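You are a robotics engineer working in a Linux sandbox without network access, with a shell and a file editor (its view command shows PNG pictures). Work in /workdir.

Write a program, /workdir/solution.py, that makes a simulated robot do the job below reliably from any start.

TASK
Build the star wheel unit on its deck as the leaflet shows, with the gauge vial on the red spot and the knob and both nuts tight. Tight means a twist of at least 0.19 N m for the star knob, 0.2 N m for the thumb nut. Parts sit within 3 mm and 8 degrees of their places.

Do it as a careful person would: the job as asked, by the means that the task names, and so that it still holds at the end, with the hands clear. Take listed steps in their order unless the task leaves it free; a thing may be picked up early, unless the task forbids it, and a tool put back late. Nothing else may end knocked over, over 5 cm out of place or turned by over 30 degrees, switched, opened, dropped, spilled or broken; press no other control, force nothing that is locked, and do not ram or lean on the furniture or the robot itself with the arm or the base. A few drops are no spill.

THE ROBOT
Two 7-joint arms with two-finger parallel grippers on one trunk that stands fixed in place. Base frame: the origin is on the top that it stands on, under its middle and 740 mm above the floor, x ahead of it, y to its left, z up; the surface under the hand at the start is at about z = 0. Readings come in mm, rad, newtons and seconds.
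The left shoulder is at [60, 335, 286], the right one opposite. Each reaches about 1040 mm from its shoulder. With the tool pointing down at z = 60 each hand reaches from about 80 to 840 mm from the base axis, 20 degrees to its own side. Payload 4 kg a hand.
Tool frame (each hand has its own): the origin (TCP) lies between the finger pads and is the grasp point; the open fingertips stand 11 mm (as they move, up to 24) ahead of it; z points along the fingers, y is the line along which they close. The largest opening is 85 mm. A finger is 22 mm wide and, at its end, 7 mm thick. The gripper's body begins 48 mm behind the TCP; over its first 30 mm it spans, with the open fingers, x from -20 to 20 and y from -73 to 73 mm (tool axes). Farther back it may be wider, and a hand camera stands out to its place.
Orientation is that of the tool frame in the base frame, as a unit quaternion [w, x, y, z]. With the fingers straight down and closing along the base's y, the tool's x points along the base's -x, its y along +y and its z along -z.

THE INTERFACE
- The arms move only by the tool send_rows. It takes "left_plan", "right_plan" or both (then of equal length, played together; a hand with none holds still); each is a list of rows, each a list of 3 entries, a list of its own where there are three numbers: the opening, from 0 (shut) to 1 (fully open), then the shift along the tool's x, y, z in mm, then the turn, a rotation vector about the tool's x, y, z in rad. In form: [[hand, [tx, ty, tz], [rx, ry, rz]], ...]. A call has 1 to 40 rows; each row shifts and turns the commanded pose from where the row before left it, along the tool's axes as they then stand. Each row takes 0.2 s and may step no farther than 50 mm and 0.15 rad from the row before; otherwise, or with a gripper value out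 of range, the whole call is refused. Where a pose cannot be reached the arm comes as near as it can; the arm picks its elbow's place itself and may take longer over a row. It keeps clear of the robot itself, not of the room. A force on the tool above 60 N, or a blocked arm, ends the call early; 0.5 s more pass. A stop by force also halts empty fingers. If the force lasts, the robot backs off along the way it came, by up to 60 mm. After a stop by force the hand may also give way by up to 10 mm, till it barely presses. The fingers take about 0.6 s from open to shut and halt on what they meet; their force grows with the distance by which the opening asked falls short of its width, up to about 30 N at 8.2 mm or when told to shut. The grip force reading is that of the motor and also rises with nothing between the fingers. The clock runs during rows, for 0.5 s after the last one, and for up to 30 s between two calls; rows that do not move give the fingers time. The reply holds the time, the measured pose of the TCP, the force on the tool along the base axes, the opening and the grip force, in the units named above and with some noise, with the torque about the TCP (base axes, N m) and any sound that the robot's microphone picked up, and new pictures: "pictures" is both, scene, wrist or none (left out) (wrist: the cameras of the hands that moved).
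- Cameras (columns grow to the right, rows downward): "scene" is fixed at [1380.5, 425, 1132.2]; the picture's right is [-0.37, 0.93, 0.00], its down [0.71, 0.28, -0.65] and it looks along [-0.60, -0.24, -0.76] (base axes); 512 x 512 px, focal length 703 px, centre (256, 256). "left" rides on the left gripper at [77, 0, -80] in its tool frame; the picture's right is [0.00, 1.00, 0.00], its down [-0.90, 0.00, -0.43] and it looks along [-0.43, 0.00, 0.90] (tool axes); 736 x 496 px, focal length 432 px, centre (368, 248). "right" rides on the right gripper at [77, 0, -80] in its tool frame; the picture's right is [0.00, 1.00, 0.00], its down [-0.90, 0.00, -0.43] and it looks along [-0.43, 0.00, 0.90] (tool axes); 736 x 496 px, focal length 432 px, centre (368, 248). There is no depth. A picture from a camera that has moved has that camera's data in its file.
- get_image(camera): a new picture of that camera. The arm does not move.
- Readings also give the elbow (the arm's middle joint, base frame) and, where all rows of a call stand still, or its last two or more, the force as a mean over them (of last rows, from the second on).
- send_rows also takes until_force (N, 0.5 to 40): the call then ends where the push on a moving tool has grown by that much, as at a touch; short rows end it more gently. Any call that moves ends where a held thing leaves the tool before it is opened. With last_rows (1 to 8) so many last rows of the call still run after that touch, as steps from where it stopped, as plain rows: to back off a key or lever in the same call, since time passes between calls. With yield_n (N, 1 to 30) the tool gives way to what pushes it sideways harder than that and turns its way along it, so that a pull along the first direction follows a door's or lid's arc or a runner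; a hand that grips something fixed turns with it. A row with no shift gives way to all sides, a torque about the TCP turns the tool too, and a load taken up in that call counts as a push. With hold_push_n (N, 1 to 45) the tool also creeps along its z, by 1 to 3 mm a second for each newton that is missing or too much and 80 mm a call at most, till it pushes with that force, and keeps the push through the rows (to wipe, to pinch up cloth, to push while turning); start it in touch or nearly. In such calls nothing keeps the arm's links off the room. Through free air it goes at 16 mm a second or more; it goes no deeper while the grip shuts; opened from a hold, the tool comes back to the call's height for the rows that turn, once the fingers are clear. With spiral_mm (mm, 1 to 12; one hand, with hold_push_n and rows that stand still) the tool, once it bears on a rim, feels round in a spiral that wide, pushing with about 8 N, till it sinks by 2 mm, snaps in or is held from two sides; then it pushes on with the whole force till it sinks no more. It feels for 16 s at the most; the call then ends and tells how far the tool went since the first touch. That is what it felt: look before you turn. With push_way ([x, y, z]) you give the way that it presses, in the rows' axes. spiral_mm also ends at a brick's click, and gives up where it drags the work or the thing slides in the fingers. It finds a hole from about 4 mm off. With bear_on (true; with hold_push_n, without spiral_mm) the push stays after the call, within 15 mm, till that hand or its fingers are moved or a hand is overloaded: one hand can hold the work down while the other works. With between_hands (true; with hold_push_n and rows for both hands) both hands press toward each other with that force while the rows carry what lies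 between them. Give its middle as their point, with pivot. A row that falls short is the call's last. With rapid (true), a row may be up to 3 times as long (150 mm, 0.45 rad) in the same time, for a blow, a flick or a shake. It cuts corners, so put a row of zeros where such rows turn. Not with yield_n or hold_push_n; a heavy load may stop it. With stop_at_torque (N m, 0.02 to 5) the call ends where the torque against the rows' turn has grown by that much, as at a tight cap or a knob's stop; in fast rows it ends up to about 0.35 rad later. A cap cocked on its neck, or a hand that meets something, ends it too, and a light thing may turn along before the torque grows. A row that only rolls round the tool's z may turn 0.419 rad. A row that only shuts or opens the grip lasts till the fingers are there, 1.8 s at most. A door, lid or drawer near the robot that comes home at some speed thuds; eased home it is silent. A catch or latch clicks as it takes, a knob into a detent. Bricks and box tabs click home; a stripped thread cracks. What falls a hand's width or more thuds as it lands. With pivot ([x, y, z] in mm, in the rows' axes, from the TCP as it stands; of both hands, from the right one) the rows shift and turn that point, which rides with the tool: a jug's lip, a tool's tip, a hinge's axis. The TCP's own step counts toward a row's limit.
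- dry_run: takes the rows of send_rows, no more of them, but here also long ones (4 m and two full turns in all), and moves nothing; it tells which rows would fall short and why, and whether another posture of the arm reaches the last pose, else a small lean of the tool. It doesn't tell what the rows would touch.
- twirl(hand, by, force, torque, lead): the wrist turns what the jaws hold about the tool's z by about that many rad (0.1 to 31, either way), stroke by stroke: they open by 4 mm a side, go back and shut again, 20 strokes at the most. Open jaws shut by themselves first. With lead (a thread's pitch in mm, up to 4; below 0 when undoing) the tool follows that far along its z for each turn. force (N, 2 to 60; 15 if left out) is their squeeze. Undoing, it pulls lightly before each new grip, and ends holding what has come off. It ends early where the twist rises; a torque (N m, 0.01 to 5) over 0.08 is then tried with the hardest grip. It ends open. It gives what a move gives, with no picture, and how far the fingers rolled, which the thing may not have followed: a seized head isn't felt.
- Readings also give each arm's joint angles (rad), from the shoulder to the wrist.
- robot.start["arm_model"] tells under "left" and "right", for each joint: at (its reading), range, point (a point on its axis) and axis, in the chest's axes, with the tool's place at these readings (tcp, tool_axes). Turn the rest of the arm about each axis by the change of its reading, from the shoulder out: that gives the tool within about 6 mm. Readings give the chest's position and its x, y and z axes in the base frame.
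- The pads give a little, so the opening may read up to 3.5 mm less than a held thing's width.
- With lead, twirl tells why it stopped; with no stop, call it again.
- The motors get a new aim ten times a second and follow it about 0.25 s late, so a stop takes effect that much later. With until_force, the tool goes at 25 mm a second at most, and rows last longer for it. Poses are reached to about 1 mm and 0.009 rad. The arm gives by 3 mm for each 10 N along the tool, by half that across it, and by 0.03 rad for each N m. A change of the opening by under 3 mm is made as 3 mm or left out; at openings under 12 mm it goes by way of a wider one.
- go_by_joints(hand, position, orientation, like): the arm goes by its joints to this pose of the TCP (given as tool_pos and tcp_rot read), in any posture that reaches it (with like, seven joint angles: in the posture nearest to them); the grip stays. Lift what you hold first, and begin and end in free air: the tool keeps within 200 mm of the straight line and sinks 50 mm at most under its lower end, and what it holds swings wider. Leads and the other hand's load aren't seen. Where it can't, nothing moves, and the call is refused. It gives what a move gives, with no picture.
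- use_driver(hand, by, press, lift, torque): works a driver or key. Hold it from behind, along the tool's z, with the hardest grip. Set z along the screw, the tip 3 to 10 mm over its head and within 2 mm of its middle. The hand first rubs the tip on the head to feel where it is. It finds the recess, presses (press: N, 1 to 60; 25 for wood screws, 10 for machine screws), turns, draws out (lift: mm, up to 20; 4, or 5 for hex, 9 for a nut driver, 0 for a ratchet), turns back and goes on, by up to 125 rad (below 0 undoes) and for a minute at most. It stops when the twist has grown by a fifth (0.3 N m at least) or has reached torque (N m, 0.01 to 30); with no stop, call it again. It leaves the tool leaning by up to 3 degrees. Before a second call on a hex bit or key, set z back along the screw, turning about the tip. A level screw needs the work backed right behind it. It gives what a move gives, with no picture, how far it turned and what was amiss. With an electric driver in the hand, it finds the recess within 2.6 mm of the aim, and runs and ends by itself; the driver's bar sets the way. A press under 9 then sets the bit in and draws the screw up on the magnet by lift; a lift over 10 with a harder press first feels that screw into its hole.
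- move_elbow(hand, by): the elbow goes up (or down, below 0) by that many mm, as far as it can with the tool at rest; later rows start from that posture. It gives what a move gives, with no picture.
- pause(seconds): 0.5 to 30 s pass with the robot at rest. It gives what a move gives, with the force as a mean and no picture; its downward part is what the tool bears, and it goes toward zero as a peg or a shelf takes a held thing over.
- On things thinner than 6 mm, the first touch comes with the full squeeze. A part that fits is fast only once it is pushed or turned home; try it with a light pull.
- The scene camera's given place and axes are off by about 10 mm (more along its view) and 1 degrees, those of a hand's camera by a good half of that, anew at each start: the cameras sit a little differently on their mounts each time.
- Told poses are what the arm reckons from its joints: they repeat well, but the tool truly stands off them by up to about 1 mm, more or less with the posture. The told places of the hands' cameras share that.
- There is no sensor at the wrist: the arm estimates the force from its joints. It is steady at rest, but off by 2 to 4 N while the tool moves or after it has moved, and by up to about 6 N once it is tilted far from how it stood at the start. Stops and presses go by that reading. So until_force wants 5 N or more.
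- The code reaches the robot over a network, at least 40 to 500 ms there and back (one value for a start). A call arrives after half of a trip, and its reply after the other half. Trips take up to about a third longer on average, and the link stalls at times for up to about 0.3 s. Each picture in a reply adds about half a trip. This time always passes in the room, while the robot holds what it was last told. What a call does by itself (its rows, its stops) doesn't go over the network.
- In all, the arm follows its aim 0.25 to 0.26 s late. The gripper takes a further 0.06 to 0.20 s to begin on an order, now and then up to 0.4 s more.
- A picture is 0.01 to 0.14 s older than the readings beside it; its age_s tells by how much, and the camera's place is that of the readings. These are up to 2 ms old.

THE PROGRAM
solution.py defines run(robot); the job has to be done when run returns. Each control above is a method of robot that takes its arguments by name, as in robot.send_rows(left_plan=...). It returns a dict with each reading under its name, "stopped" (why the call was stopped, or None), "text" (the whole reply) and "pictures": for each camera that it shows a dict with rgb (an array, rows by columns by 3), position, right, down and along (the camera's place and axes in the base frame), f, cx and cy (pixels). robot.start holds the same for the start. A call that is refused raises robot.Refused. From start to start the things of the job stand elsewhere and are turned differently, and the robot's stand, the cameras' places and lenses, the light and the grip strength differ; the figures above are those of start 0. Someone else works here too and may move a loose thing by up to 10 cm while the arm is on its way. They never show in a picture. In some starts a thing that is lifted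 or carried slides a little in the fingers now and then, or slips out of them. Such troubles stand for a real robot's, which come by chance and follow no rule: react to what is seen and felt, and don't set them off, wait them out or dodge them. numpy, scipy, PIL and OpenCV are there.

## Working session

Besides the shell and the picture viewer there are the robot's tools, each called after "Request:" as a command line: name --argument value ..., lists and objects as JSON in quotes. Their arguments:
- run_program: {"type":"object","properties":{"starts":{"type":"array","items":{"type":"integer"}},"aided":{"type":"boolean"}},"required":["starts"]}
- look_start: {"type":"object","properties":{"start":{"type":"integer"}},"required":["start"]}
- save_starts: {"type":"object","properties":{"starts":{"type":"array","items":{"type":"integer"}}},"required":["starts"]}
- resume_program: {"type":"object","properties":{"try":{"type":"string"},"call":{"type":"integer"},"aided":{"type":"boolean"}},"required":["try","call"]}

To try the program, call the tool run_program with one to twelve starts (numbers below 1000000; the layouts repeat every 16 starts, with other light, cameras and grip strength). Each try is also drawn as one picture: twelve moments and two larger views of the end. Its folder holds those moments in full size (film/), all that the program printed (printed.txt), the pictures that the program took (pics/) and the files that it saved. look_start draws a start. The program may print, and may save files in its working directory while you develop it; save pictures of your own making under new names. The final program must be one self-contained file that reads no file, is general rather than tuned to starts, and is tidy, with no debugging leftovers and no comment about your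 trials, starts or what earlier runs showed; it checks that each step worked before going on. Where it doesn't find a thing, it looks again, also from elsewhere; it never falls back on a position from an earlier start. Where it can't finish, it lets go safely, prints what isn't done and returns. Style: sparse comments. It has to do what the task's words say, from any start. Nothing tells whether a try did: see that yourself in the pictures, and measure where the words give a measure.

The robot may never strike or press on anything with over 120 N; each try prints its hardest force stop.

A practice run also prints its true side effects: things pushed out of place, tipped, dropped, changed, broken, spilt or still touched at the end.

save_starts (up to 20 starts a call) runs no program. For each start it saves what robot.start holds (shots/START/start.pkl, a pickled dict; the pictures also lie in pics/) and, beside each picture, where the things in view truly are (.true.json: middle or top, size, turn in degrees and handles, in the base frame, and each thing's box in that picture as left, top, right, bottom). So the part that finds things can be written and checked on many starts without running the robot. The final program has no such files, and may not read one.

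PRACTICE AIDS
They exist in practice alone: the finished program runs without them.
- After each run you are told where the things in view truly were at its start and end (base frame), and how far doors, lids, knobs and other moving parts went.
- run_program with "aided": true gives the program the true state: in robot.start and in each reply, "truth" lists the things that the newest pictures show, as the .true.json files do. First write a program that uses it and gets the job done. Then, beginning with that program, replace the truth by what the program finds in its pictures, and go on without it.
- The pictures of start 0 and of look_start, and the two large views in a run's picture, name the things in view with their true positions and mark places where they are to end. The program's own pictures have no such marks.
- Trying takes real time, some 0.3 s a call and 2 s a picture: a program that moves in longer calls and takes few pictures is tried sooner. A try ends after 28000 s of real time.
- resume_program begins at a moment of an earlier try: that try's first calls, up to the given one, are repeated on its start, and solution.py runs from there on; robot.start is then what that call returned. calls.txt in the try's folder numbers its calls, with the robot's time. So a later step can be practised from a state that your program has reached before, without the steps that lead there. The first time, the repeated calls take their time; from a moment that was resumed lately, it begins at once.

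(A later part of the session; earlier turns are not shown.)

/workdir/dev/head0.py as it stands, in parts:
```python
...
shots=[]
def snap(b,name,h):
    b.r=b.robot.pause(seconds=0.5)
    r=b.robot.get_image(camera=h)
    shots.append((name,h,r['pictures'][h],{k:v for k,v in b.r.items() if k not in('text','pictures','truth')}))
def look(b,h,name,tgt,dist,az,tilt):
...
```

View /tmp/m.png

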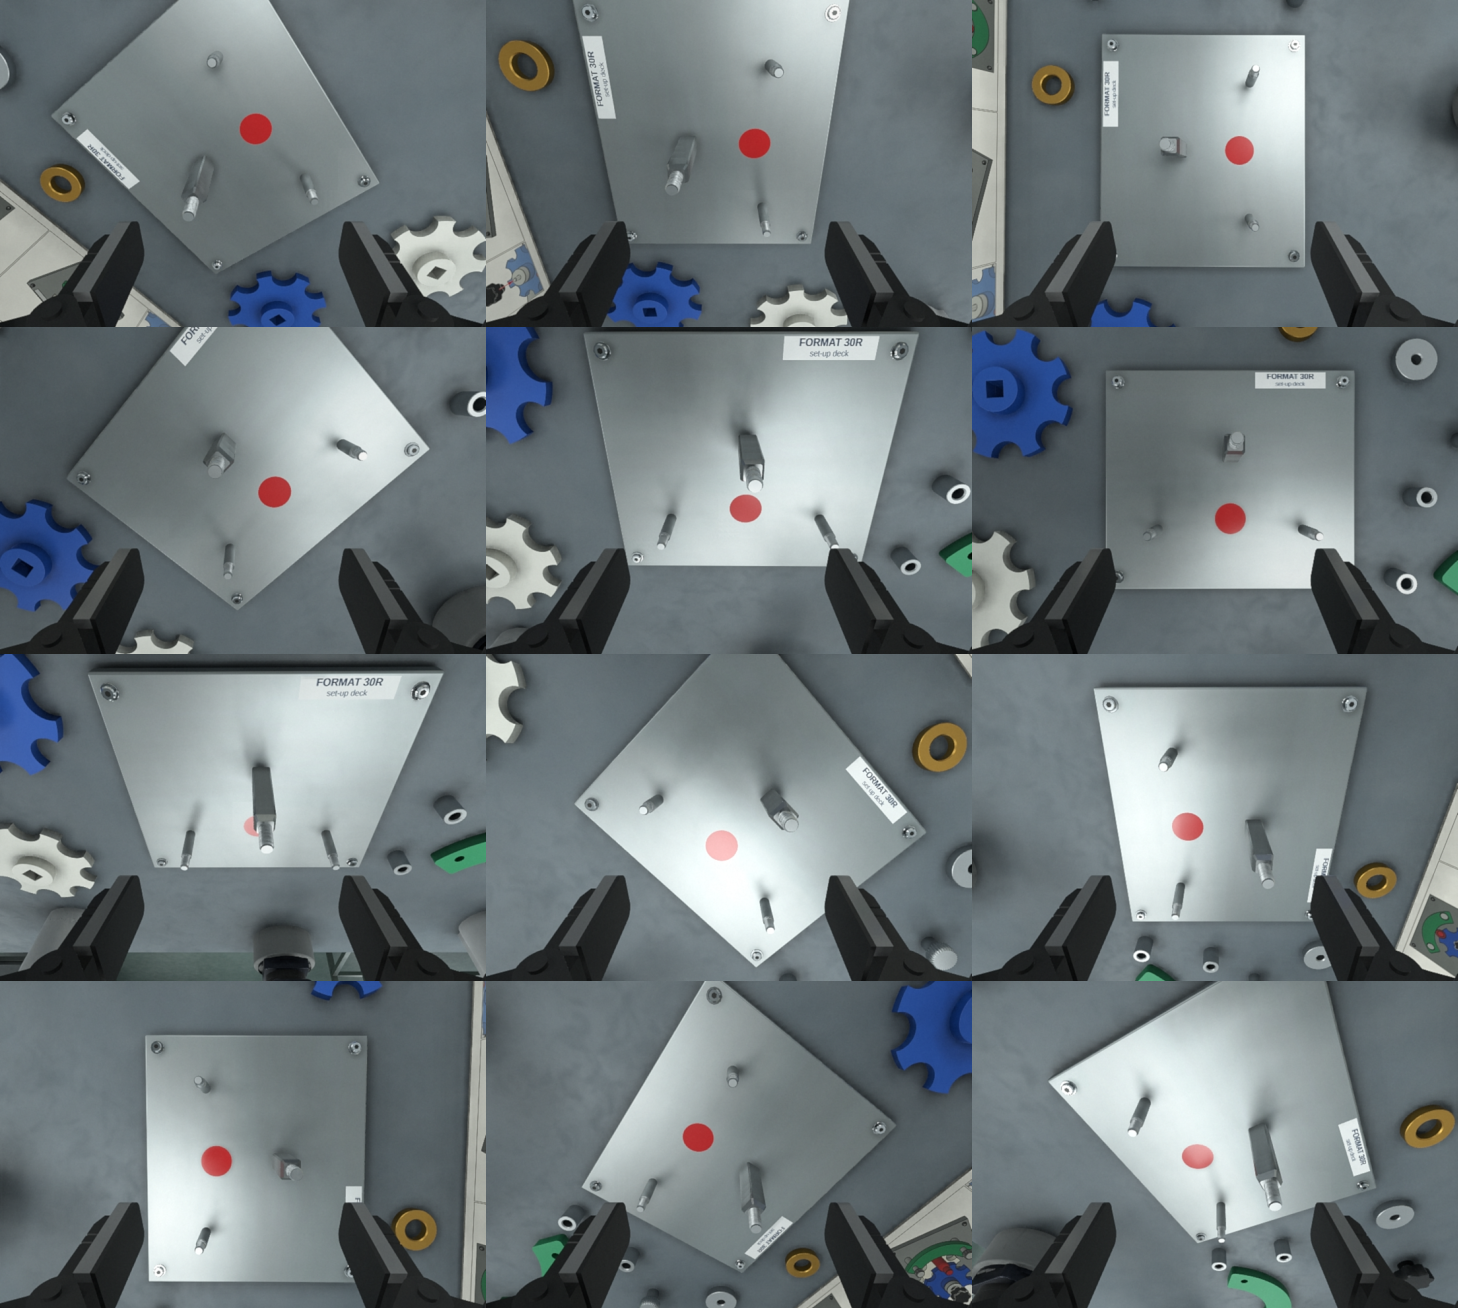

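```bash
cd /workdir; cat > dev/v0.py <<'EOF'
import pickle,cv2,numpy as np
from scipy.spatial.transform import Rotation as Rot
from scipy.optimize import least_squares
from scipy.ndimage import map_coordinates
np.set_printoptions(precision=3,suppress=True,linewidth=170)
def campose(p,d):
    R=np.array([p['right'],p['down'],p['along']]).T
    U,_,V=np.linalg.svd(R); R=U@V
    return R@Rot.from_rotvec(np.array(d[3:6])/200).as_matrix(), p['position']+R@d[:3]
def proj(p,d,P):
    R,t=campose(p,d); q=(np.atleast_2d(P)-t)@R
    n=q[:,:2]/q[:,2:]
    if len(d)>6: n=n*(1+d[6]/1000+d[7]/1000*(n**2).sum(1,keepdims=True))
    return n*p['f']+[p['cx']-.5,p['cy']-.5]
def back(p,d,uv,z):
    R,t=campose(p,d); uv=np.atleast_2d(uv)
    r=np.c_[(uv-[p['cx']-.5,p['cy']-.5])/p['f'],np.ones(len(uv))]@R.T
    return t+r*((z-t[2])/r[:,2:])
def fingers(p):
    m=np.zeros(p['rgb'].shape[:2],np.uint8)
    pts=np.array([[0,460],[70,420],[125,340],[170,322],[225,322],[232,385],[185,496],[0,496]])
    cv2.fillPoly(m,[pts],1); cv2.fillPoly(m,[pts*[-1,1]+[736,0]],1)
    return m
def search(img,uv,n,reach,pol=0,mask=None):
    s=np.arange(-reach-1,reach+1.01,0.25)
    t=n[:,::-1]*[1,-1]
    prof=0
    for k in (-1,0,1):
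        xy=uv[:,None]+k*t[:,None]+s[None,:,None]*n[:,None]
        prof=prof+map_coordinates(img,[xy[...,1],xy[...,0]],order=1,mode='nearest')/3
    g=prof[:,6:]-prof[:,:-6]; s=s[3:-3]
    g=np.abs(g) if pol==0 else g*pol
    i=g[:,1:-1].argmax(1)+1; r=np.arange(len(uv))
    pk=g[r,i]
    w=np.clip(g-0.6*pk[:,None],0,None)*(np.abs(s[None]-s[i][:,None])<1.3)
    off=(w*s).sum(1)/(w.sum(1)+1e-9)
    H,W=img.shape
    ok=(uv[:,0]>4)&(uv[:,0]<W-5)&(uv[:,1]>4)&(uv[:,1]<H-5)
    if mask is not None:
        ok&=mask[np.clip(uv[:,1],0,H-1).astype(int),np.clip(uv[:,0],0,W-1).astype(int)]==0
    return uv+off[:,None]*n,pk*ok
def circ(c,r,z,n=40):
    a=np.arange(n)*2*np.pi/n; N=np.c_[np.cos(a),np.sin(a),0*a]
    return N*r+[c[0],c[1],z],N
def rect(x0,x1,y0,y1,z,n=20):
    u=np.linspace(0.06,.94,n); P=[];N=[]
    for x,s in((x0,-1),(x1,1)): P.append(np.c_[0*u+x,y0+u*(y1-y0),0*u+z]);N.append(np.tile([s,0,0],(n,1)))
    for y,s in((y0,-1),(y1,1)): P.append(np.c_[x0+u*(x1-x0),0*u+y,0*u+z]);N.append(np.tile([0,s,0],(n,1)))
    return np.vstack(P),np.vstack(N).astype(float)
def Rz(a): return Rot.from_rotvec([0,0,a]).as_matrix()
def normals(p,d,P,N):
    uv=proj(p,d,P); T=np.cross([0,0,1],N); t=proj(p,d,P+T*.1)-uv; o=proj(p,d,P+N*.1)-uv
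    n=t[:,::-1]*[1,-1]; n/=np.linalg.norm(n,axis=1,keepdims=True); n*=np.sign((n*o).sum(1))[:,None]
    return uv,n
def rectify(p,d,c,z,half,res,yaw=0):
    g=np.arange(-half,half,res)+res/2; X,Y=np.meshgrid(g,-g)
    P=np.c_[X.ravel(),Y.ravel(),0*X.ravel()]@Rz(yaw).T+[c[0],c[1],z]
    uv=proj(p,d,P).reshape(len(g),len(g),2).astype(np.float32)
    return cv2.remap(p['rgb'],uv[...,0],uv[...,1],cv2.INTER_CUBIC)
EOF
cat > dev/ba0.py <<'EOF'
from v0 import *
S=[s[2] for s in pickle.load(open('../runs/005_start8/shots.pkl','rb')) if s[0]=='deck']
red=lambda p:p['rgb'][...,0].astype(float)-p['rgb'][...,1:].mean(2)
C=[]
for p in S:
    n,l,st,c=cv2.connectedComponentsWithStats((red(p)>35).astype(np.uint8))
    k=[i for i in range(1,n) if st[i,4]>300 and p['rgb'][l==i][:,1].mean()-p['rgb'][l==i][:,2].mean()<15]
    C.append(c[max(k,key=lambda i:st[i,4])])
idx=[i for i in range(12) if i!=6]
f=lambda x:np.concatenate([proj(S[i],x[:6],x[6:9])[0]-C[i] for i in idx]+[x[:6]*.02])
x=least_squares(f,np.r_[np.zeros(6),280,66,10]).x; print(x,f(x)[:-6].reshape(-1,2).T)
m=np.hstack([rectify(S[i],x[:6],x[6:8],x[8],190,.5,0) for i in (2,9)])
cv2.imwrite('/tmp/m.png',m[...,::-1])
EOF
cd dev; python3 ba0.py
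```

```text
[  1.032   0.118  -6.888   1.258  -0.745   2.202 285.271  49.399  11.38 ] [[ 0.019  0.131  0.084  0.068 -0.116 -0.009  0.028 -0.2   -0.275  0.252  0.017]
 [-0.084  0.132 -0.084  0.083 -0.192 -0.14  -0.028 -0.143  0.184  0.421 -0.147]]
```

View /tmp/m.png

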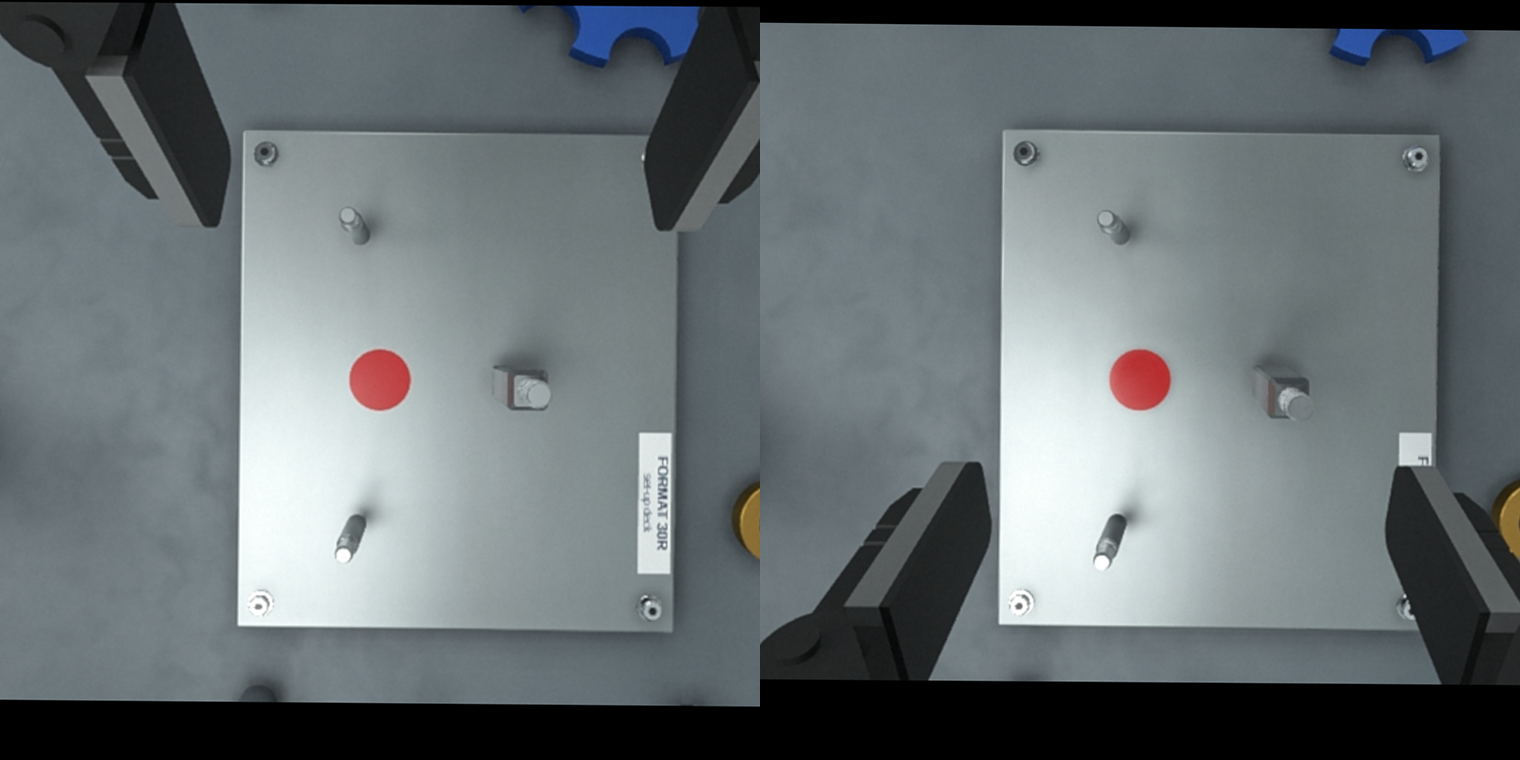

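```bash
cd /workdir/dev; cat > ba1.py <<'EOF'
from v0 import *
S=[s[2] for s in pickle.load(open('../runs/005_start8/shots.pkl','rb')) if s[0]=='deck']
red=[cv2.GaussianBlur(p['rgb'][...,0].astype(np.float32)-p['rgb'][...,1:].mean(2).astype(np.float32),(0,0),.6) for p in S]
gr=[cv2.GaussianBlur(p['rgb'].mean(2).astype(np.float32),(0,0),.6) for p in S]
# cam6, f,k, x,y,z,yaw, r, rect4, dz, label4
x=np.r_[1.032,0.118,-6.888,1.258,-0.745,2.202,0,0,285.27,49.4,11.38,-0.0125, 15.2, -70,148,-124,124,-0.5, 129.5,146,-95,-25]
def model(x):
    parts=[circ((0,0),x[12],0,60),rect(*x[13:17],x[17],30),rect(*x[18:22],0,12)]
    return [(P@Rz(x[11]).T+x[8:11],N@Rz(x[11]).T) for P,N in parts]
for free_lens in (0,1):
  for reach in (4,2.5,2):
    M=model(x); obs=[]
    for i,p in enumerate(S):
        for k,(P,N) in enumerate(M):
            if k==0 and i==6: continue
            uv,n=normals(p,x[:8],P,N)
            q,pk=search(red[i] if k==0 else gr[i],uv,n,reach,-1,fingers(p))
            ok=pk>6
            obs.append((i,k,ok,q[ok],n[ok]))
    def f(x,split=False):
        M=model(x)
        r=[((proj(S[i],x[:8],M[k][0][ok])-q)*n).sum(1) for i,k,ok,q,n in obs]
        return r if split else np.concatenate(r+[x[6:8]*(100 if not free_lens else 0)])
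    x=least_squares(f,x,loss='soft_l1',f_scale=.3).x
  print(x); r=f(x,True)
  for k in range(3): print(k,np.array([np.sqrt(np.median(a**2)) for a,o in zip(r,obs) if o[1]==k and len(a)]))
  if not free_lens: x0=x.copy()
np.save('x8.npy',x0)
x=x0
# side views: rectify on the vertical plane through each post, facing the camera
def side(p,c,z0,z1,res=.12,half=12):
    R,t=campose(p,x[:6]); c=Rz(x[11])@np.r_[c,0]+x[8:11]; d=(c-t)*[1,1,0]; d/=np.linalg.norm(d); e=np.cross(d,[0,0,1])
    U,Z=np.meshgrid(np.arange(-half,half,res),np.arange(z1,z0,-res))
    uv=proj(p,x[:6],c+U.reshape(-1,1)*e+Z.reshape(-1,1)*[0,0,1]).reshape(*U.shape,2).astype(np.float32)
    return cv2.remap(p['rgb'],uv[...,0],uv[...,1],cv2.INTER_CUBIC)
def tips(g,r):
    g=np.r_[g,r]
    for reach in (5,3,2,1.5):
        mk=lambda g:(lambda P,N:(P@Rz(x[11]).T+x[8:11],N@Rz(x[11]).T))(*circ(g[:2],g[3],g[2],30))
        P,N=mk(g);obs=[]
        for i,p in enumerate(S):
            uv,n=normals(p,x[:6],P,N); q,pk=search(gr[i],uv,n,reach,0,fingers(p)); ok=pk>6; obs.append((p,ok,q[ok],n[ok]))
        f=lambda g:np.concatenate([((proj(p,x[:6],mk(g)[0][ok])-q)*n).sum(1) for p,ok,q,n in obs])
        g=least_squares(f,g,loss='cauchy',f_scale=.4).x
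    return g
def tri(obs):
    f=lambda P:np.concatenate([proj(S[i],x[:6],P)[0]-np.array(uv) for i,uv in obs])
    P=least_squares(f,[300,50,50]).x; return Rz(x[11]).T@(P-x[8:11])
mm=lambda i,u,v:(i,((u-486*(i%3))/.66,(v-327*(i//3))/.66))
G=[tri([mm(3,215,471),mm(4,754,485),mm(6,266,849),mm(11,1274,1207),mm(0,190,214)]),tri([mm(3,362,456),mm(5,1319,537),mm(7,770,930),mm(9,198,1250)]),tri([mm(3,228,574),mm(4,660,547),mm(7,644,811),mm(0,314,199)])]
for g,r in zip(G,(4,3.2,3.2)):
    print(g,tips(g,r))
G=[tips(g,r) for g,r in zip(G,(4,3.2,3.2))]
m=np.hstack([side(S[i],G[k][:2],-5,100) for k,i in ((0,6),(0,11),(0,0),(0,1),(1,6),(2,6),(1,11),(2,11))])
for z in range(0,101,10):
    cv2.line(m,(0,int((100-z)/.12)),(m.shape[1],int((100-z)/.12)),(255,255,0),1); cv2.putText(m,str(z),(0,int((100-z)/.12)),0,.5,(255,0,0))
cv2.imwrite('/tmp/m.png',m[...,::-1])
EOF
python3 ba1.py
```

```text
[   1.338   -1.133   -7.079    0.442   -0.942    0.59    -0.       0.     285.406   49.206   11.773   -0.004   15.258  -70.111  148.338 -124.038  124.402   -0.96
  129.831  146.155  -95.087  -24.869]
0 [0.182 0.13  0.049 0.139 0.086 0.07  0.089 0.194 0.18  0.263 0.047]
1 [0.297 0.298 0.204 0.171 0.132 0.184 0.136 0.141 0.208 0.344 0.197 0.128]
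2 [0.124 0.244 0.113 0.105 0.168 0.111 0.33  0.08  0.181 0.296 0.204 0.174]
[   1.42    -0.804   -7.645    0.662   -0.992    0.622   -7.102   -1.373  285.159   49.06    11.744   -0.004   15.399  -70.735  149.705 -125.182  125.509   -0.881
  131.036  147.548  -95.988  -25.12 ]
0 [0.168 0.127 0.052 0.137 0.091 0.084 0.076 0.182 0.17  0.262 0.049]
1 [0.301 0.34  0.179 0.174 0.147 0.196 0.186 0.15  0.216 0.372 0.173 0.133]
2 [0.061 0.167 0.086 0.082 0.186 0.078 0.34  0.089 0.141 0.287 0.227 0.092]
[63.394 -0.026 86.879] [63.911 -0.185 88.001  4.011]
[-11.224 -72.216  44.643] [-10.698 -72.226  45.892   2.906]
[-11.37   71.785  44.271] [-10.735  72.168  46.077   2.866]
```

View /tmp/m.png

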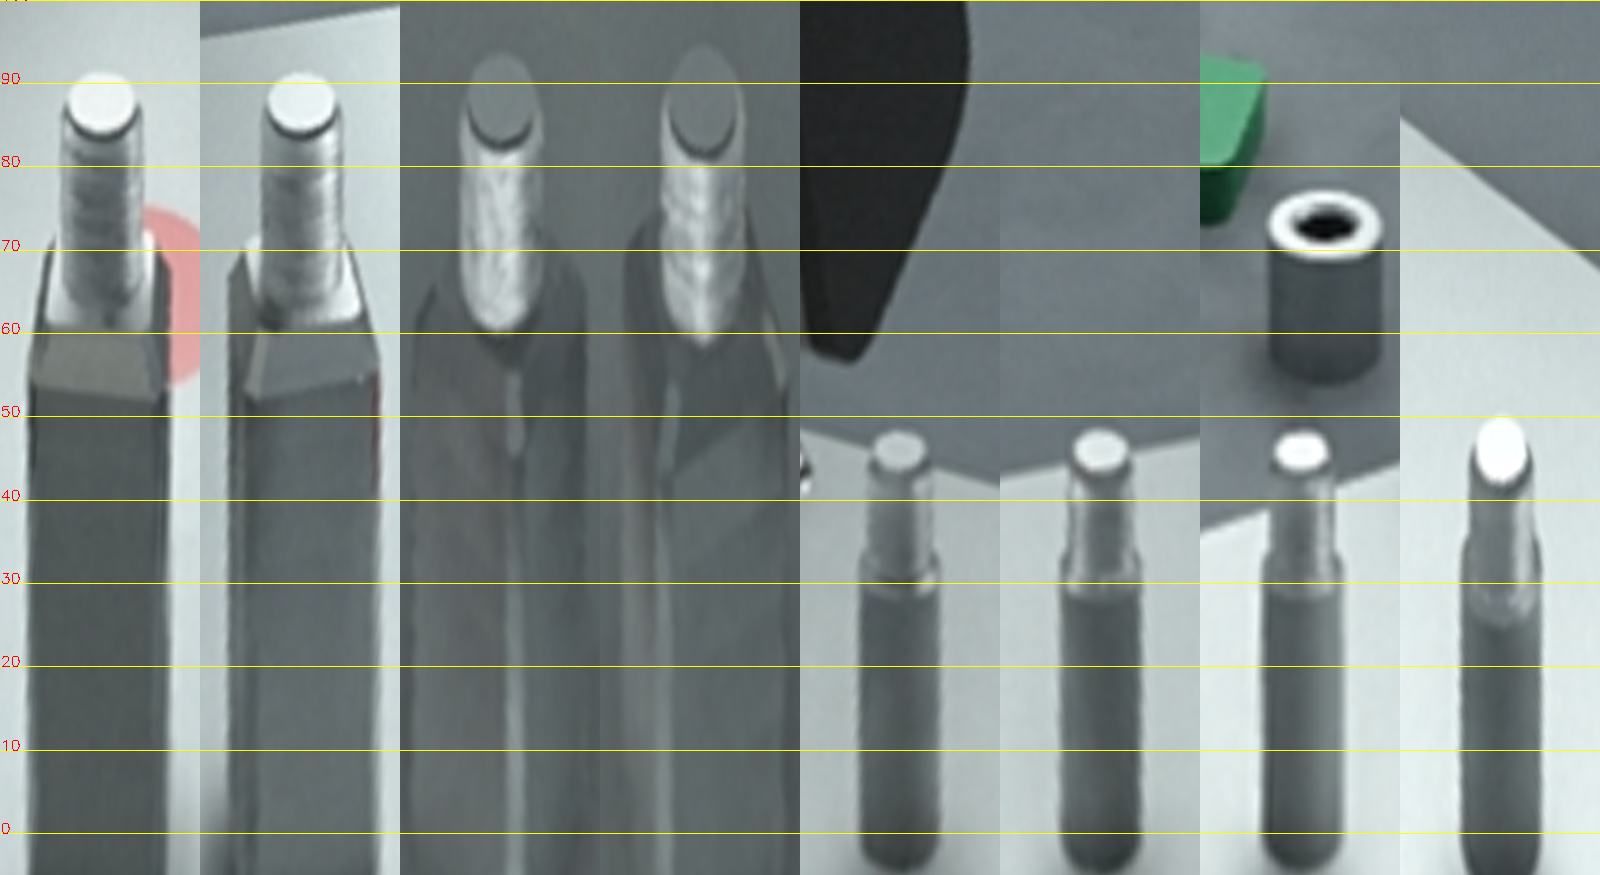

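```bash
cd /workdir/dev; cat > sc.py <<'EOF'
from v0 import *
T=[]
for s in range(16):
    p=pickle.load(open(f'../shots/{s}/start.pkl','rb'))['pictures']['scene']
    m=rectify(p,np.zeros(6),(500,0),0,700,3.7).copy()
    for k in range(-2,13,2):
        u=int((k*100+200)/3.7); cv2.line(m,(u,0),(u,400),(255,255,0) if k else (255,0,0),1)
    for k in range(-6,7,2):
        u=int((700-k*100)/3.7); cv2.line(m,(0,u),(400,u),(255,255,0) if k else (255,0,0),1)
    cv2.putText(m,str(s),(5,20),0,.7,(0,255,0),2)
    T.append(m)
m=np.vstack([np.hstack(T[i*4:i*4+4]) for i in range(4)])
cv2.imwrite('/tmp/m.png',m[...,::-1])
EOF
python3 sc.py
```

```text
(no output)
```

View /tmp/m.png

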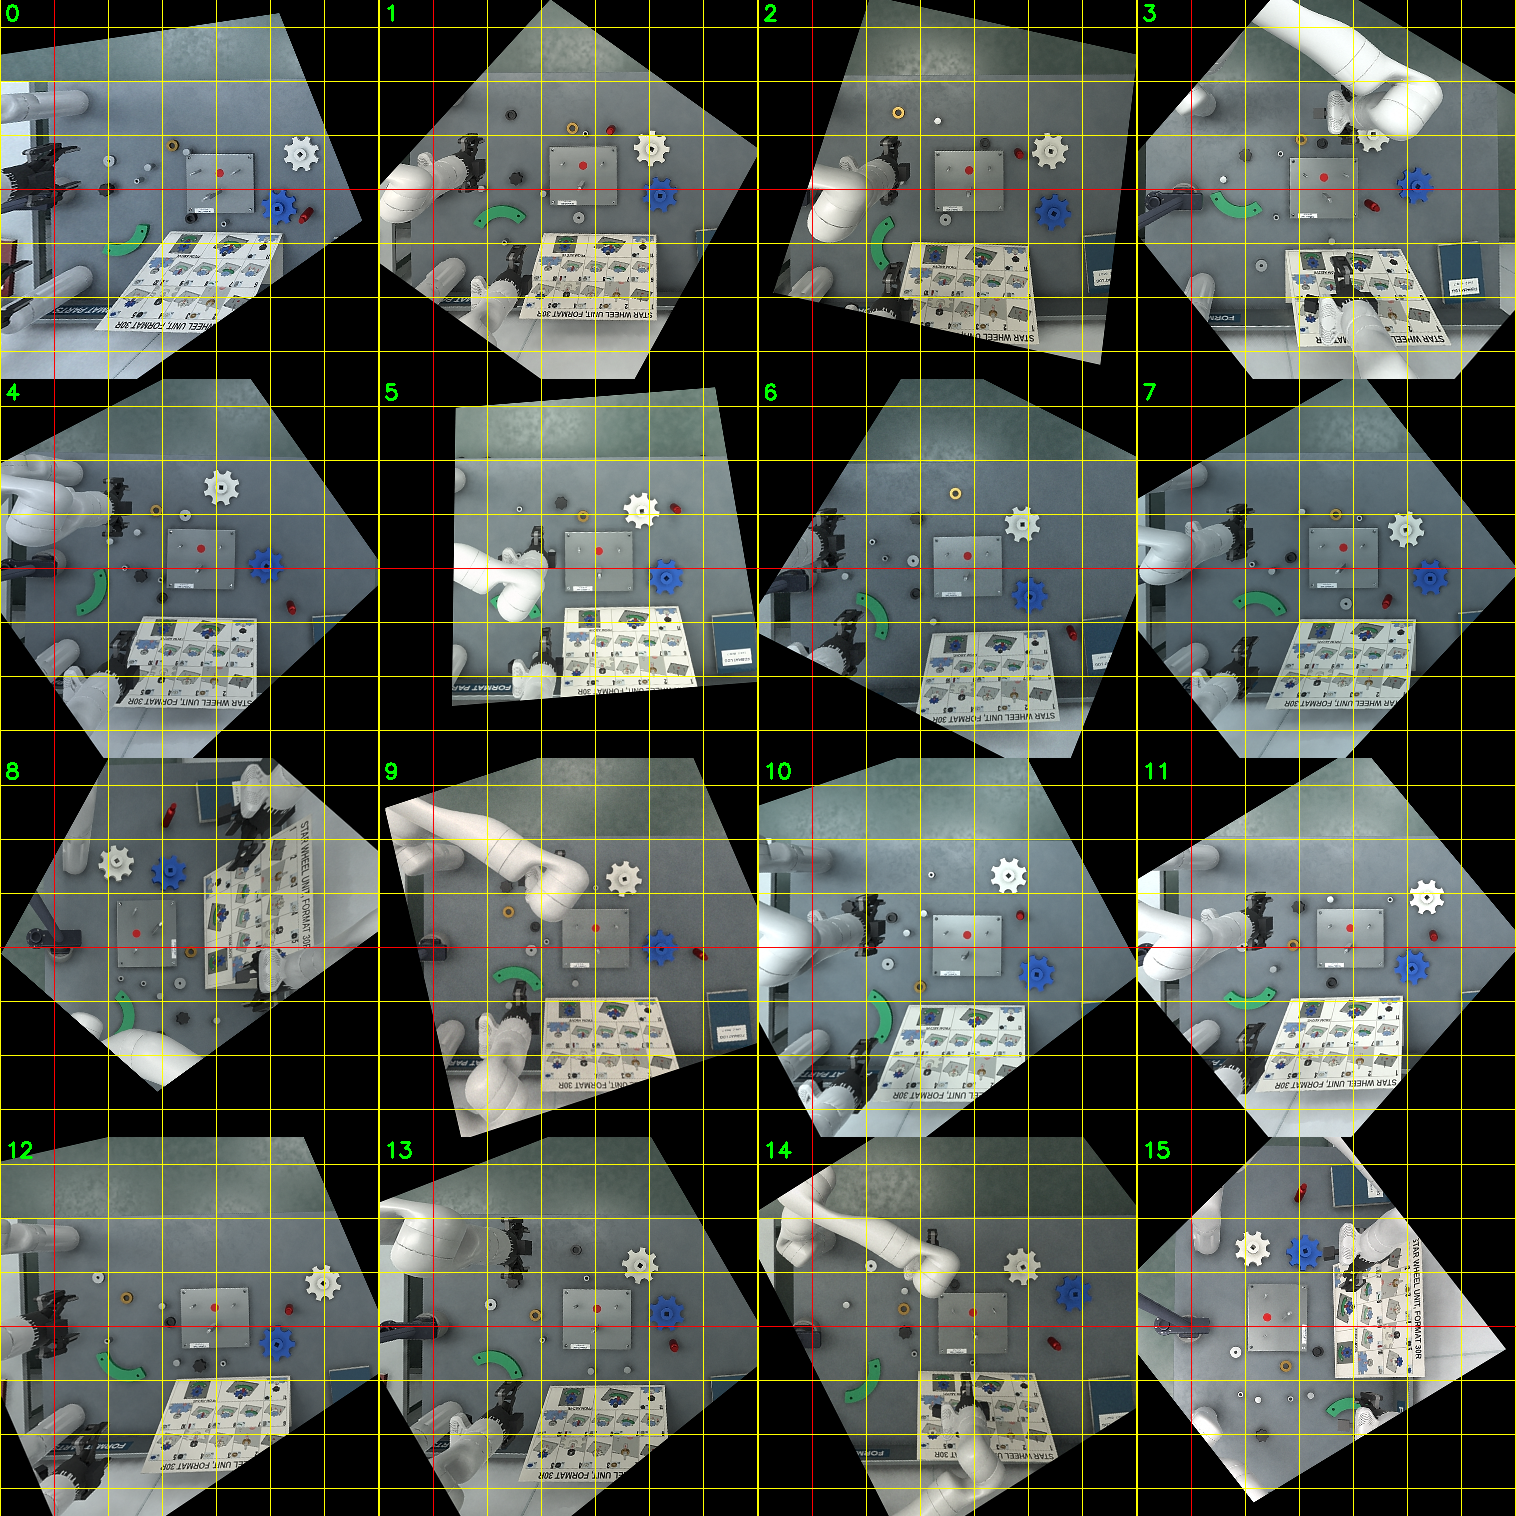

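```bash
cd /workdir/dev; cat > head1.py <<'EOF'
import numpy as np, pickle
from scipy.spatial.transform import Rotation as Rot
np.set_printoptions(precision=3,suppress=True,linewidth=170)
def rz(a): c,s=np.cos(a),np.sin(a); return np.array([[c,-s,0],[s,c,0],[0,0,1.]])
def ry(a): c,s=np.cos(a),np.sin(a); return np.array([[c,0,s],[0,1,0],[-s,0,c]])
def wrap(a): return (a+np.pi)%(2*np.pi)-np.pi
def orient(az,tilt): return rz(az)@ry(-tilt)@np.diag([1.,-1,-1])
UP,FORE,HAND=420.8,314.4,309.5
shots=[]
class Arm:
    def __init__(s,robot,h):
        s.robot=robot; s.h=h; s.sg=1 if h=='left' else -1; s.S=np.array([60,330*s.sg,286.]); s.grip=1
        s.read(robot.start); s.cp,s.cR=s.p.copy(),s.R.copy()
    def read(s,r):
        s.r=r; h=s.h
        w,x,y,z=r[h+'_tcp_rot']; s.p=np.array(r[h+'_tool_pos'],float); s.R=Rot.from_quat([x,y,z,w]).as_matrix(); s.q=np.array(r[h+'_joint angles'])
    def ik(s,p,R):
        W=p-HAND*R[:,2]-s.S; d=np.linalg.norm(W); phi=np.arctan2(W[1],W[0])
        c=(d*d-UP**2-FORE**2)/(2*UP*FORE)
        q4=np.arccos(np.clip(c,-1,1)); q2=np.arctan2(np.hypot(*W[:2]),W[2])-np.arctan2(FORE*np.sin(q4),UP+FORE*np.cos(q4))
        M=(rz(phi)@ry(q2+q4)).T@R@rz(np.pi)
        q6=np.arccos(M[2,2]); q5=np.arctan2(M[1,2],M[0,2]); q7=np.arctan2(M[2,1],-M[2,0])
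        return np.array([-phi*s.sg,q2,0,q4,q5*s.sg,q6,q7*s.sg])
    def swivel(s):
        W=s.p-HAND*s.R[:,2]-s.S; n=np.cross([0,0,1],W); n/=np.linalg.norm(n)
        return (np.array(s.r[s.h+'_elbow'])-s.S)@n*s.sg
    def move(s,p,R,op=None,step=45,say='',**k):
        p0,R0=s.cp,s.cR; p=np.array(p,float)
        if op is not None: s.grip=op
        rv=Rot.from_matrix(R0.T@R).as_rotvec()
        n=int(max(1,np.ceil(np.linalg.norm(p-p0)/step),np.ceil(np.linalg.norm(rv)/0.14)))
        rows=[[s.grip,((R0@Rot.from_rotvec(rv*i/n).as_matrix()).T@(p-p0)/n).tolist(),(rv/n).tolist()] for i in range(n)]
        s.read(s.robot.send_rows(**{s.h+'_plan':rows},**k)); s.cp,s.cR=p,R
        s.say(say)
    def say(s,t):
        if t is not None: print(s.h[0],t,s.cp.round(),'e',(s.p-s.cp).round(1),(Rot.from_matrix(s.R@s.cR.T).as_rotvec()*1000).round(),'sw',round(s.swivel()),s.q[[0,2,4,6]].round(1),s.r['stopped'] or '',s.r['time_s'],'SHORT' if 'reach' in s.r['text'] else '')
    def joints(s,p,R):
        p=np.array(p,float); x,y,z,w=Rot.from_matrix(R).as_quat()
        s.read(s.robot.go_by_joints(hand=s.h,position=p.tolist(),orientation=[w,x,y,z],like=s.ik(p,R).tolist())); s.cp,s.cR=p,R
        s.say('J')
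    def snap(s,name):
        r=s.robot.get_image(camera=s.h)
        shots.append((name,s.h,r['pictures'][s.h],{k:v for k,v in s.r.items() if k not in('text','pictures','truth')}))
EOF
cat head1.py - > ../solution.py <<'EOF'
def run(robot):
    L,R=Arm(robot,'left'),Arm(robot,'right')
    L.joints([330,200,330],orient(-.3,0)); print(L.q,L.ik(L.p,L.R))
    R.joints([330,-200,330],orient(.3,0)); print(R.q,R.ik(R.p,R.R))
    L.move([330,150,250],orient(0,0))
    R.joints([330,-90,230],orient(np.pi/2,2.0)); print(R.q,R.ik(R.p,R.R)); print(R.r['text'])
    for op in (1,0):
        L.move([330,150,200],orient(0,0),op=op,say=None); robot.pause(seconds=1); R.snap('grip'); L.snap('self')
    for op in (0,0.25,0.5,0.75,1):
        L.move([330,150,200],orient(np.pi/2,0),op=op,say=None); L.read(robot.pause(seconds=1)); R.snap('grip'); L.snap('self')
    R.joints([330,-300,250],orient(0,0))
    L.move([330,150,200],orient(0,0))
    for d in ([.5,0,0],[.5,0,0],[0,.5,0],[0,-1,0],[-.3,0,0],[0,0,-1],[0,0,-20]):
        L.move(L.cp+d,L.cR)
    L.read(robot.pause(seconds=2)); L.say('pause')
    for p,az,t in [([400,400,150],0,0),([250,300,130],0,-.4),([400,100,150],-1.5,0),([300,-100,150],-1,0),([150,-50,150],-.5,0),([400,100,150],1,0),([420,450,150],1,0.4),([330,150,200],0,0)]:
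        L.move(p,orient(az,t))
    L.move([400,400,250],orient(0,0))
    for p,az,t in [([450,-300,150],0,0),([300,-350,150],0,0),([200,-200,150],.5,0),([400,0,150],1,.3),([250,100,150],1,0),([450,-300,150],0,.5),([330,-300,250],0,0),([330,-300,350],0,0.4)]:
        R.move(p,orient(az,t))
    print(robot.dry_run(right_plan=[[1,[100,0,0],[0,0,0]],[1,[900,0,0],[0,0,0]]]))
    print(robot.dry_run(right_plan=[[1,[100,0,0],[0,0,0]]]))
    pickle.dump(shots,open('shots.pkl','wb'))
EOF
```

```text
(no output)
```

Request:
run_program --starts '[8]'

```text
start 8: the program crashed; ended at 18 s after 4 calls; force stops 0; side effects: none; picture: runs/006_start8/film.png
truly, at the start (base frame, mm): bronze collar middle [489.0, -21.0, 5.0], turned 163.0 degrees; white star wheel middle [215.0, 317.0, 11.0], turned 121.0 degrees; black spacer middle [370.0, -334.0, 7.0], turned -146.0 degrees; blue star wheel middle [412.0, 277.0, 11.0], turned 93.0 degrees; curved guide middle [236.0, -259.0, 6.0], turned 88.0 degrees; red gauge vial middle [404.0, 466.0, 39.0], turned 75.0 degrees; clamp disc middle [446.0, -138.0, 5.0], turned 4.0 degrees; steel sleeve middle [224.0, -120.0, 11.0], turned -179.0 degrees; steel sleeve middle [307.0, -139.0, 11.0], turned 16.0 degrees; star knob middle [450.0, -270.0, 14.0], turned -117.0 degrees; thumb nut middle [366.0, -188.0, 13.0], turned 116.0 degrees; thumb nut middle [572.0, -282.0, 13.0], turned -104.0 degrees; leaflet middle [639.0, 50.0, 133.0], turned -90.0 degrees
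truly, at the end (base frame, mm): bronze collar middle [489.0, -21.0, 5.0], turned 163.0 degrees; white star wheel middle [215.0, 317.0, 11.0], turned 121.0 degrees; black spacer middle [370.0, -334.0, 7.0], turned -146.0 degrees; blue star wheel middle [412.0, 277.0, 11.0], turned 93.0 degrees; curved guide middle [236.0, -259.0, 6.0], turned 88.0 degrees; red gauge vial middle [404.0, 466.0, 39.0], turned 75.0 degrees; clamp disc middle [446.0, -138.0, 5.0], turned 4.0 degrees; steel sleeve middle [224.0, -120.0, 11.0], turned -179.0 degrees; steel sleeve middle [307.0, -139.0, 11.0], turned 16.0 degrees; star knob middle [450.0, -270.0, 14.0], turned -117.0 degrees; thumb nut middle [366.0, -188.0, 13.0], turned 116.0 degrees; thumb nut middle [572.0, -282.0, 13.0], turned -104.0 degrees; leaflet middle [639.0, 50.0, 133.0], turned -90.0 degrees
l J [330. 200. 330.] e [ 0.6  0.  -0.4] [ 6.  1. -1.] sw 5 [ 0.2 -0.2  0.  -0.1]  8.4 
[ 0.232 -0.009 -0.213  1.794  0.003  1.358 -0.143] [ 0.453 -0.014  0.     1.801  0.005  1.358 -0.153]
r J [ 330. -200.  330.] e [ 0.3  0.1 -0.1] [-4.  1.  3.] sw 5 [ 0.3 -0.2  0.  -0.1]  16.6 
[ 0.271 -0.01  -0.173  1.796  0.002  1.358 -0.141] [ 0.452 -0.015  0.     1.801  0.003  1.358 -0.149]
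l  [330. 150. 250.] e [-0.5  0.7 -0.2] [ 2.  0. -4.] sw 18 [ 0.3 -0.3  0.  -0.6]  18.0 
Traceback (most recent call last):
  File "solution.py", line 49, in run
    R.joints([330,-90,230],orient(np.pi/2,2.0)); print(R.q,R.ik(R.p,R.R)); print(R.r['text'])
    ~~~~~~~~^^^^^^^^^^^^^^^^^^^^^^^^^^^^^^^^^^^
  File "solution.py", line 39, in joints
    s.read(s.robot.go_by_joints(hand=s.h,position=p.tolist(),orientation=[w,x,y,z],like=s.ik(p,R).tolist())); s.cp,s.cR=p,R
           ~~~~~~~~~~~~~~~~~~~~^^^^^^^^^^^^^^^^^^^^^^^^^^^^^^^^^^^^^^^^^^^^^^^^^^^^^^^^^^^^^^^^^^^^^^^^^^^^
Refused: it found no way there; nothing moved
```

```bash
cd /workdir; d=$(ls -d runs/* | tail -1); grep -v "^left_\|^right_\|^chest" $d/printed.txt | cut -c1-700 | head -32
```

```text
l J [330. 200. 330.] e [ 0.6  0.  -0.4] [ 6.  1. -1.] sw 5 [ 0.2 -0.2  0.  -0.1]  8.4 
[ 0.232 -0.009 -0.213  1.794  0.003  1.358 -0.143] [ 0.453 -0.014  0.     1.801  0.005  1.358 -0.153]
r J [ 330. -200.  330.] e [ 0.3  0.1 -0.1] [-4.  1.  3.] sw 5 [ 0.3 -0.2  0.  -0.1]  16.6 
[ 0.271 -0.01  -0.173  1.796  0.002  1.358 -0.141] [ 0.452 -0.015  0.     1.801  0.003  1.358 -0.149]
l  [330. 150. 250.] e [-0.5  0.7 -0.2] [ 2.  0. -4.] sw 18 [ 0.3 -0.3  0.  -0.6]  18.0 
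Traceback (most recent call last):
  File "solution.py", line 49, in run
    R.joints([330,-90,230],orient(np.pi/2,2.0)); print(R.q,R.ik(R.p,R.R)); print(R.r['text'])
    ~~~~~~~~^^^^^^^^^^^^^^^^^^^^^^^^^^^^^^^^^^^
  File "solution.py", line 39, in joints
    s.read(s.robot.go_by_joints(hand=s.h,position=p.tolist(),orientation=[w,x,y,z],like=s.ik(p,R).tolist())); s.cp,s.cR=p,R
           ~~~~~~~~~~~~~~~~~~~~^^^^^^^^^^^^^^^^^^^^^^^^^^^^^^^^^^^^^^^^^^^^^^^^^^^^^^^^^^^^^^^^^^^^^^^^^^^^
Refused: it found no way there; nothing moved
```

```bash
cd /workdir; python3 - <<'EOF'
exec(open('dev/head1.py').read())
class Rb: start=pickle.load(open('shots/8/start.pkl','rb'))
R=Arm(Rb,'right')
for p,az,t in [([330,-90,230],np.pi/2,2.0),([420,-60,230],np.pi/2,1.8),([420,-60,230],-np.pi/2,-1.13)]: print(R.ik(np.array(p),orient(az,t)))
s=open('solution.py').read()
s=s.replace("R.joints([330,-90,230],orient(np.pi/2,2.0)); print(R.q,R.ik(R.p,R.R)); print(R.r['text'])","R.move([420,-200,330],orient(-np.pi/2,0)); R.move([420,-30,260],orient(-np.pi/2,-1.13)); print(R.q,R.ik(R.p,R.R))")
s=s.replace("L.move([330,150,200],orient(0,0),op=op","L.move([420,180,170],orient(0,0),op=op").replace("L.move([330,150,200],orient(np.pi/2,0),op=op","L.move([420,180,170],orient(np.pi/2,0),op=op").replace("L.move([330,150,250],orient(0,0))","L.move([400,200,250],orient(0,0))")
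s=s.replace("R.joints([330,-300,250],orient(0,0))","R.move([420,-200,330],orient(-np.pi/2,0)); R.move([400,-300,250],orient(0,0))")
open('solution.py','w').write(s)
EOF
```

```text
[-0.152  1.334  0.     2.255 -1.244  1.892 -2.675]
[-0.087  1.108  0.     2.082 -1.473  1.796 -3.092]
[-0.028  0.553  0.     2.13  -1.341  1.19  -0.496]
```

Request:
run_program --starts '[8]' --aided true

```text
start 8: the program ran to its end; ended at 104 s after 63 calls; force stops 0; side effects: none; picture: runs/007_start8/film.png
truly, at the start (base frame, mm): bronze collar middle [489.0, -21.0, 5.0], turned 163.0 degrees; white star wheel middle [215.0, 317.0, 11.0], turned 121.0 degrees; black spacer middle [370.0, -334.0, 7.0], turned -146.0 degrees; blue star wheel middle [412.0, 277.0, 11.0], turned 93.0 degrees; curved guide middle [236.0, -259.0, 6.0], turned 88.0 degrees; red gauge vial middle [404.0, 466.0, 39.0], turned 75.0 degrees; clamp disc middle [446.0, -138.0, 5.0], turned 4.0 degrees; steel sleeve middle [224.0, -120.0, 11.0], turned -179.0 degrees; steel sleeve middle [307.0, -139.0, 11.0], turned 16.0 degrees; star knob middle [450.0, -270.0, 14.0], turned -117.0 degrees; thumb nut middle [366.0, -188.0, 13.0], turned 116.0 degrees; thumb nut middle [572.0, -282.0, 13.0], turned -104.0 degrees; leaflet middle [639.0, 50.0, 133.0], turned -90.0 degrees
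truly, at the end (base frame, mm): bronze collar middle [489.0, -21.0, 5.0], turned 163.0 degrees; white star wheel middle [215.0, 317.0, 11.0], turned 121.0 degrees; black spacer middle [370.0, -334.0, 7.0], turned -146.0 degrees; blue star wheel middle [412.0, 277.0, 11.0], turned 93.0 degrees; curved guide middle [236.0, -259.0, 6.0], turned 88.0 degrees; red gauge vial middle [404.0, 466.0, 39.0], turned 75.0 degrees; clamp disc middle [446.0, -138.0, 5.0], turned 4.0 degrees; steel sleeve middle [307.0, -139.0, 11.0], turned 16.0 degrees; star knob middle [450.0, -270.0, 14.0], turned -117.0 degrees; thumb nut middle [366.0, -188.0, 13.0], turned 116.0 degrees; thumb nut middle [572.0, -282.0, 13.0], turned -104.0 degrees; format log book middle [630.0, 550.0, 8.0], turned -85.0 degrees
p_z': [0.0, 22.0]}, {'name': 'star knob', 'centre': [450.0, -270.0, 14.0], 'size': [46.0, 46.0, 28.0], 'yaw': -117.0, 'tilt': 0, 'foot_top_z': [0.0, 28.0]}, {'name': 'thumb nut', 'centre': [366.0, -188.0, 13.0], 'size': [25.0, 25.0, 26.0], 'yaw': 116.0, 'tilt': 0, 'foot_top_z': [0.0, 26.0]}, {'name': 'thumb nut', 'centre': [572.0, -282.0, 13.0], 'size': [25.0, 25.0, 26.0], 'yaw': -104.0, 'tilt': 0, 'foot_top_z': [0.0, 26.0]}, {'name': 'format log book', 'centre': [630.0, 550.0, 8.0], 'size': [148.0, 210.0, 16.0], 'yaw': -85.0, 'tilt': 0, 'foot_top_z': [0.0, 16.0]}], 'pictures': {}}
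{'stopped': None, 'text': 'every row is in reach', 'every row is in reach': '', 'truth': [{'name': 'bronze collar', 'centre': [489.0, -21.0, 5.0], 'size': [42.0, 42.0, 10.0], 'yaw': 163.0, 'tilt': 0, 'foot_top_z': [0.0, 10.0]}, {'name': 'white star wheel', 'centre': [215.0, 317.0, 11.0], 'size': [127.0, 127.0, 22.0], 'yaw': 121.0, 'tilt': 0, 'foot_top_z': [0.0, 22.0]}, {'name': 'black spacer', 'centre': [370.0, -334.0, 7.0], 'size': [38.0, 38.0, 14.0], 'yaw': -146.0, 'tilt': 0, 'foot_top_z': [0.0, 14.0]}, {'name': 'blue star wheel', 'centre': [412.0, 277.0, 11.0], 'size': [127.0, 127.0, 22.0], 'yaw': 93.0, 'tilt': 0, 'foot_top_z': [0.0, 22.0]}, {'name': 'curved guide', 'centre': [236.0, -259.0, 6.0], 'size': [199.0, 75.0, 12.0], 'yaw': 88.0, 'tilt': 0, 'foot_top_z': [0.0, 12.0]}, {'name': 'red gauge vial', 'centre': [404.0, 466.0, 39.0], 'size': [30.0, 30.0, 77.0], 'yaw': 75.0, 'tilt': 0, 'foot_top_z': [0.0, 77.0]}, {'name': 'clamp disc', 'centre': [446.0, -138.0, 5.0], 'size': [42.0, 42.0, 10.0], 'yaw': 4.0, 'tilt': 0, 'foot_top_z': [0.0, 10.0]}, {'name': 'steel sleeve', 'centre': [224.0, -120.0, 11.0], 'size': [20.0, 20.0, 22.0], 'yaw': -179.0, 'tilt': 0, 'foot_top_z': [0.0, 22.0]}, {'name': 'steel sleeve', 'centre': [307.0, -139.0, 11.0], 'size': [20.0, 20.0, 22.0], 'yaw': 16.0, 'tilt': 0, 'foot_top_z': [0.0, 22.0]}, {'name': 'star knob', 'centre': [450.0, -270.0, 14.0], 'size': [46.0, 46.0, 28.0], 'yaw': -117.0, 'tilt': 0, 'foot_top_z': [0.0, 28.0]}, {'name': 'thumb nut', 'centre': [366.0, -188.0, 13.0], 'size': [25.0, 25.0, 26.0], 'yaw': 116.0, 'tilt': 0, 'foot_top_z': [0.0, 26.0]}, {'name': 'thumb nut', 'centre': [572.0, -282.0, 13.0], 'size': [25.0, 25.0, 26.0], 'yaw': -104.0, 'tilt': 0, 'foot_top_z': [0.0, 26.0]}, {'name': 'format log book', 'centre': [630.0, 550.0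, 8.0], 'size': [148.0, 210.0, 16.0], 'yaw': -85.0, 'tilt': 0, 'foot_top_z': [0.0, 16.0]}], 'pictures': {}}
```

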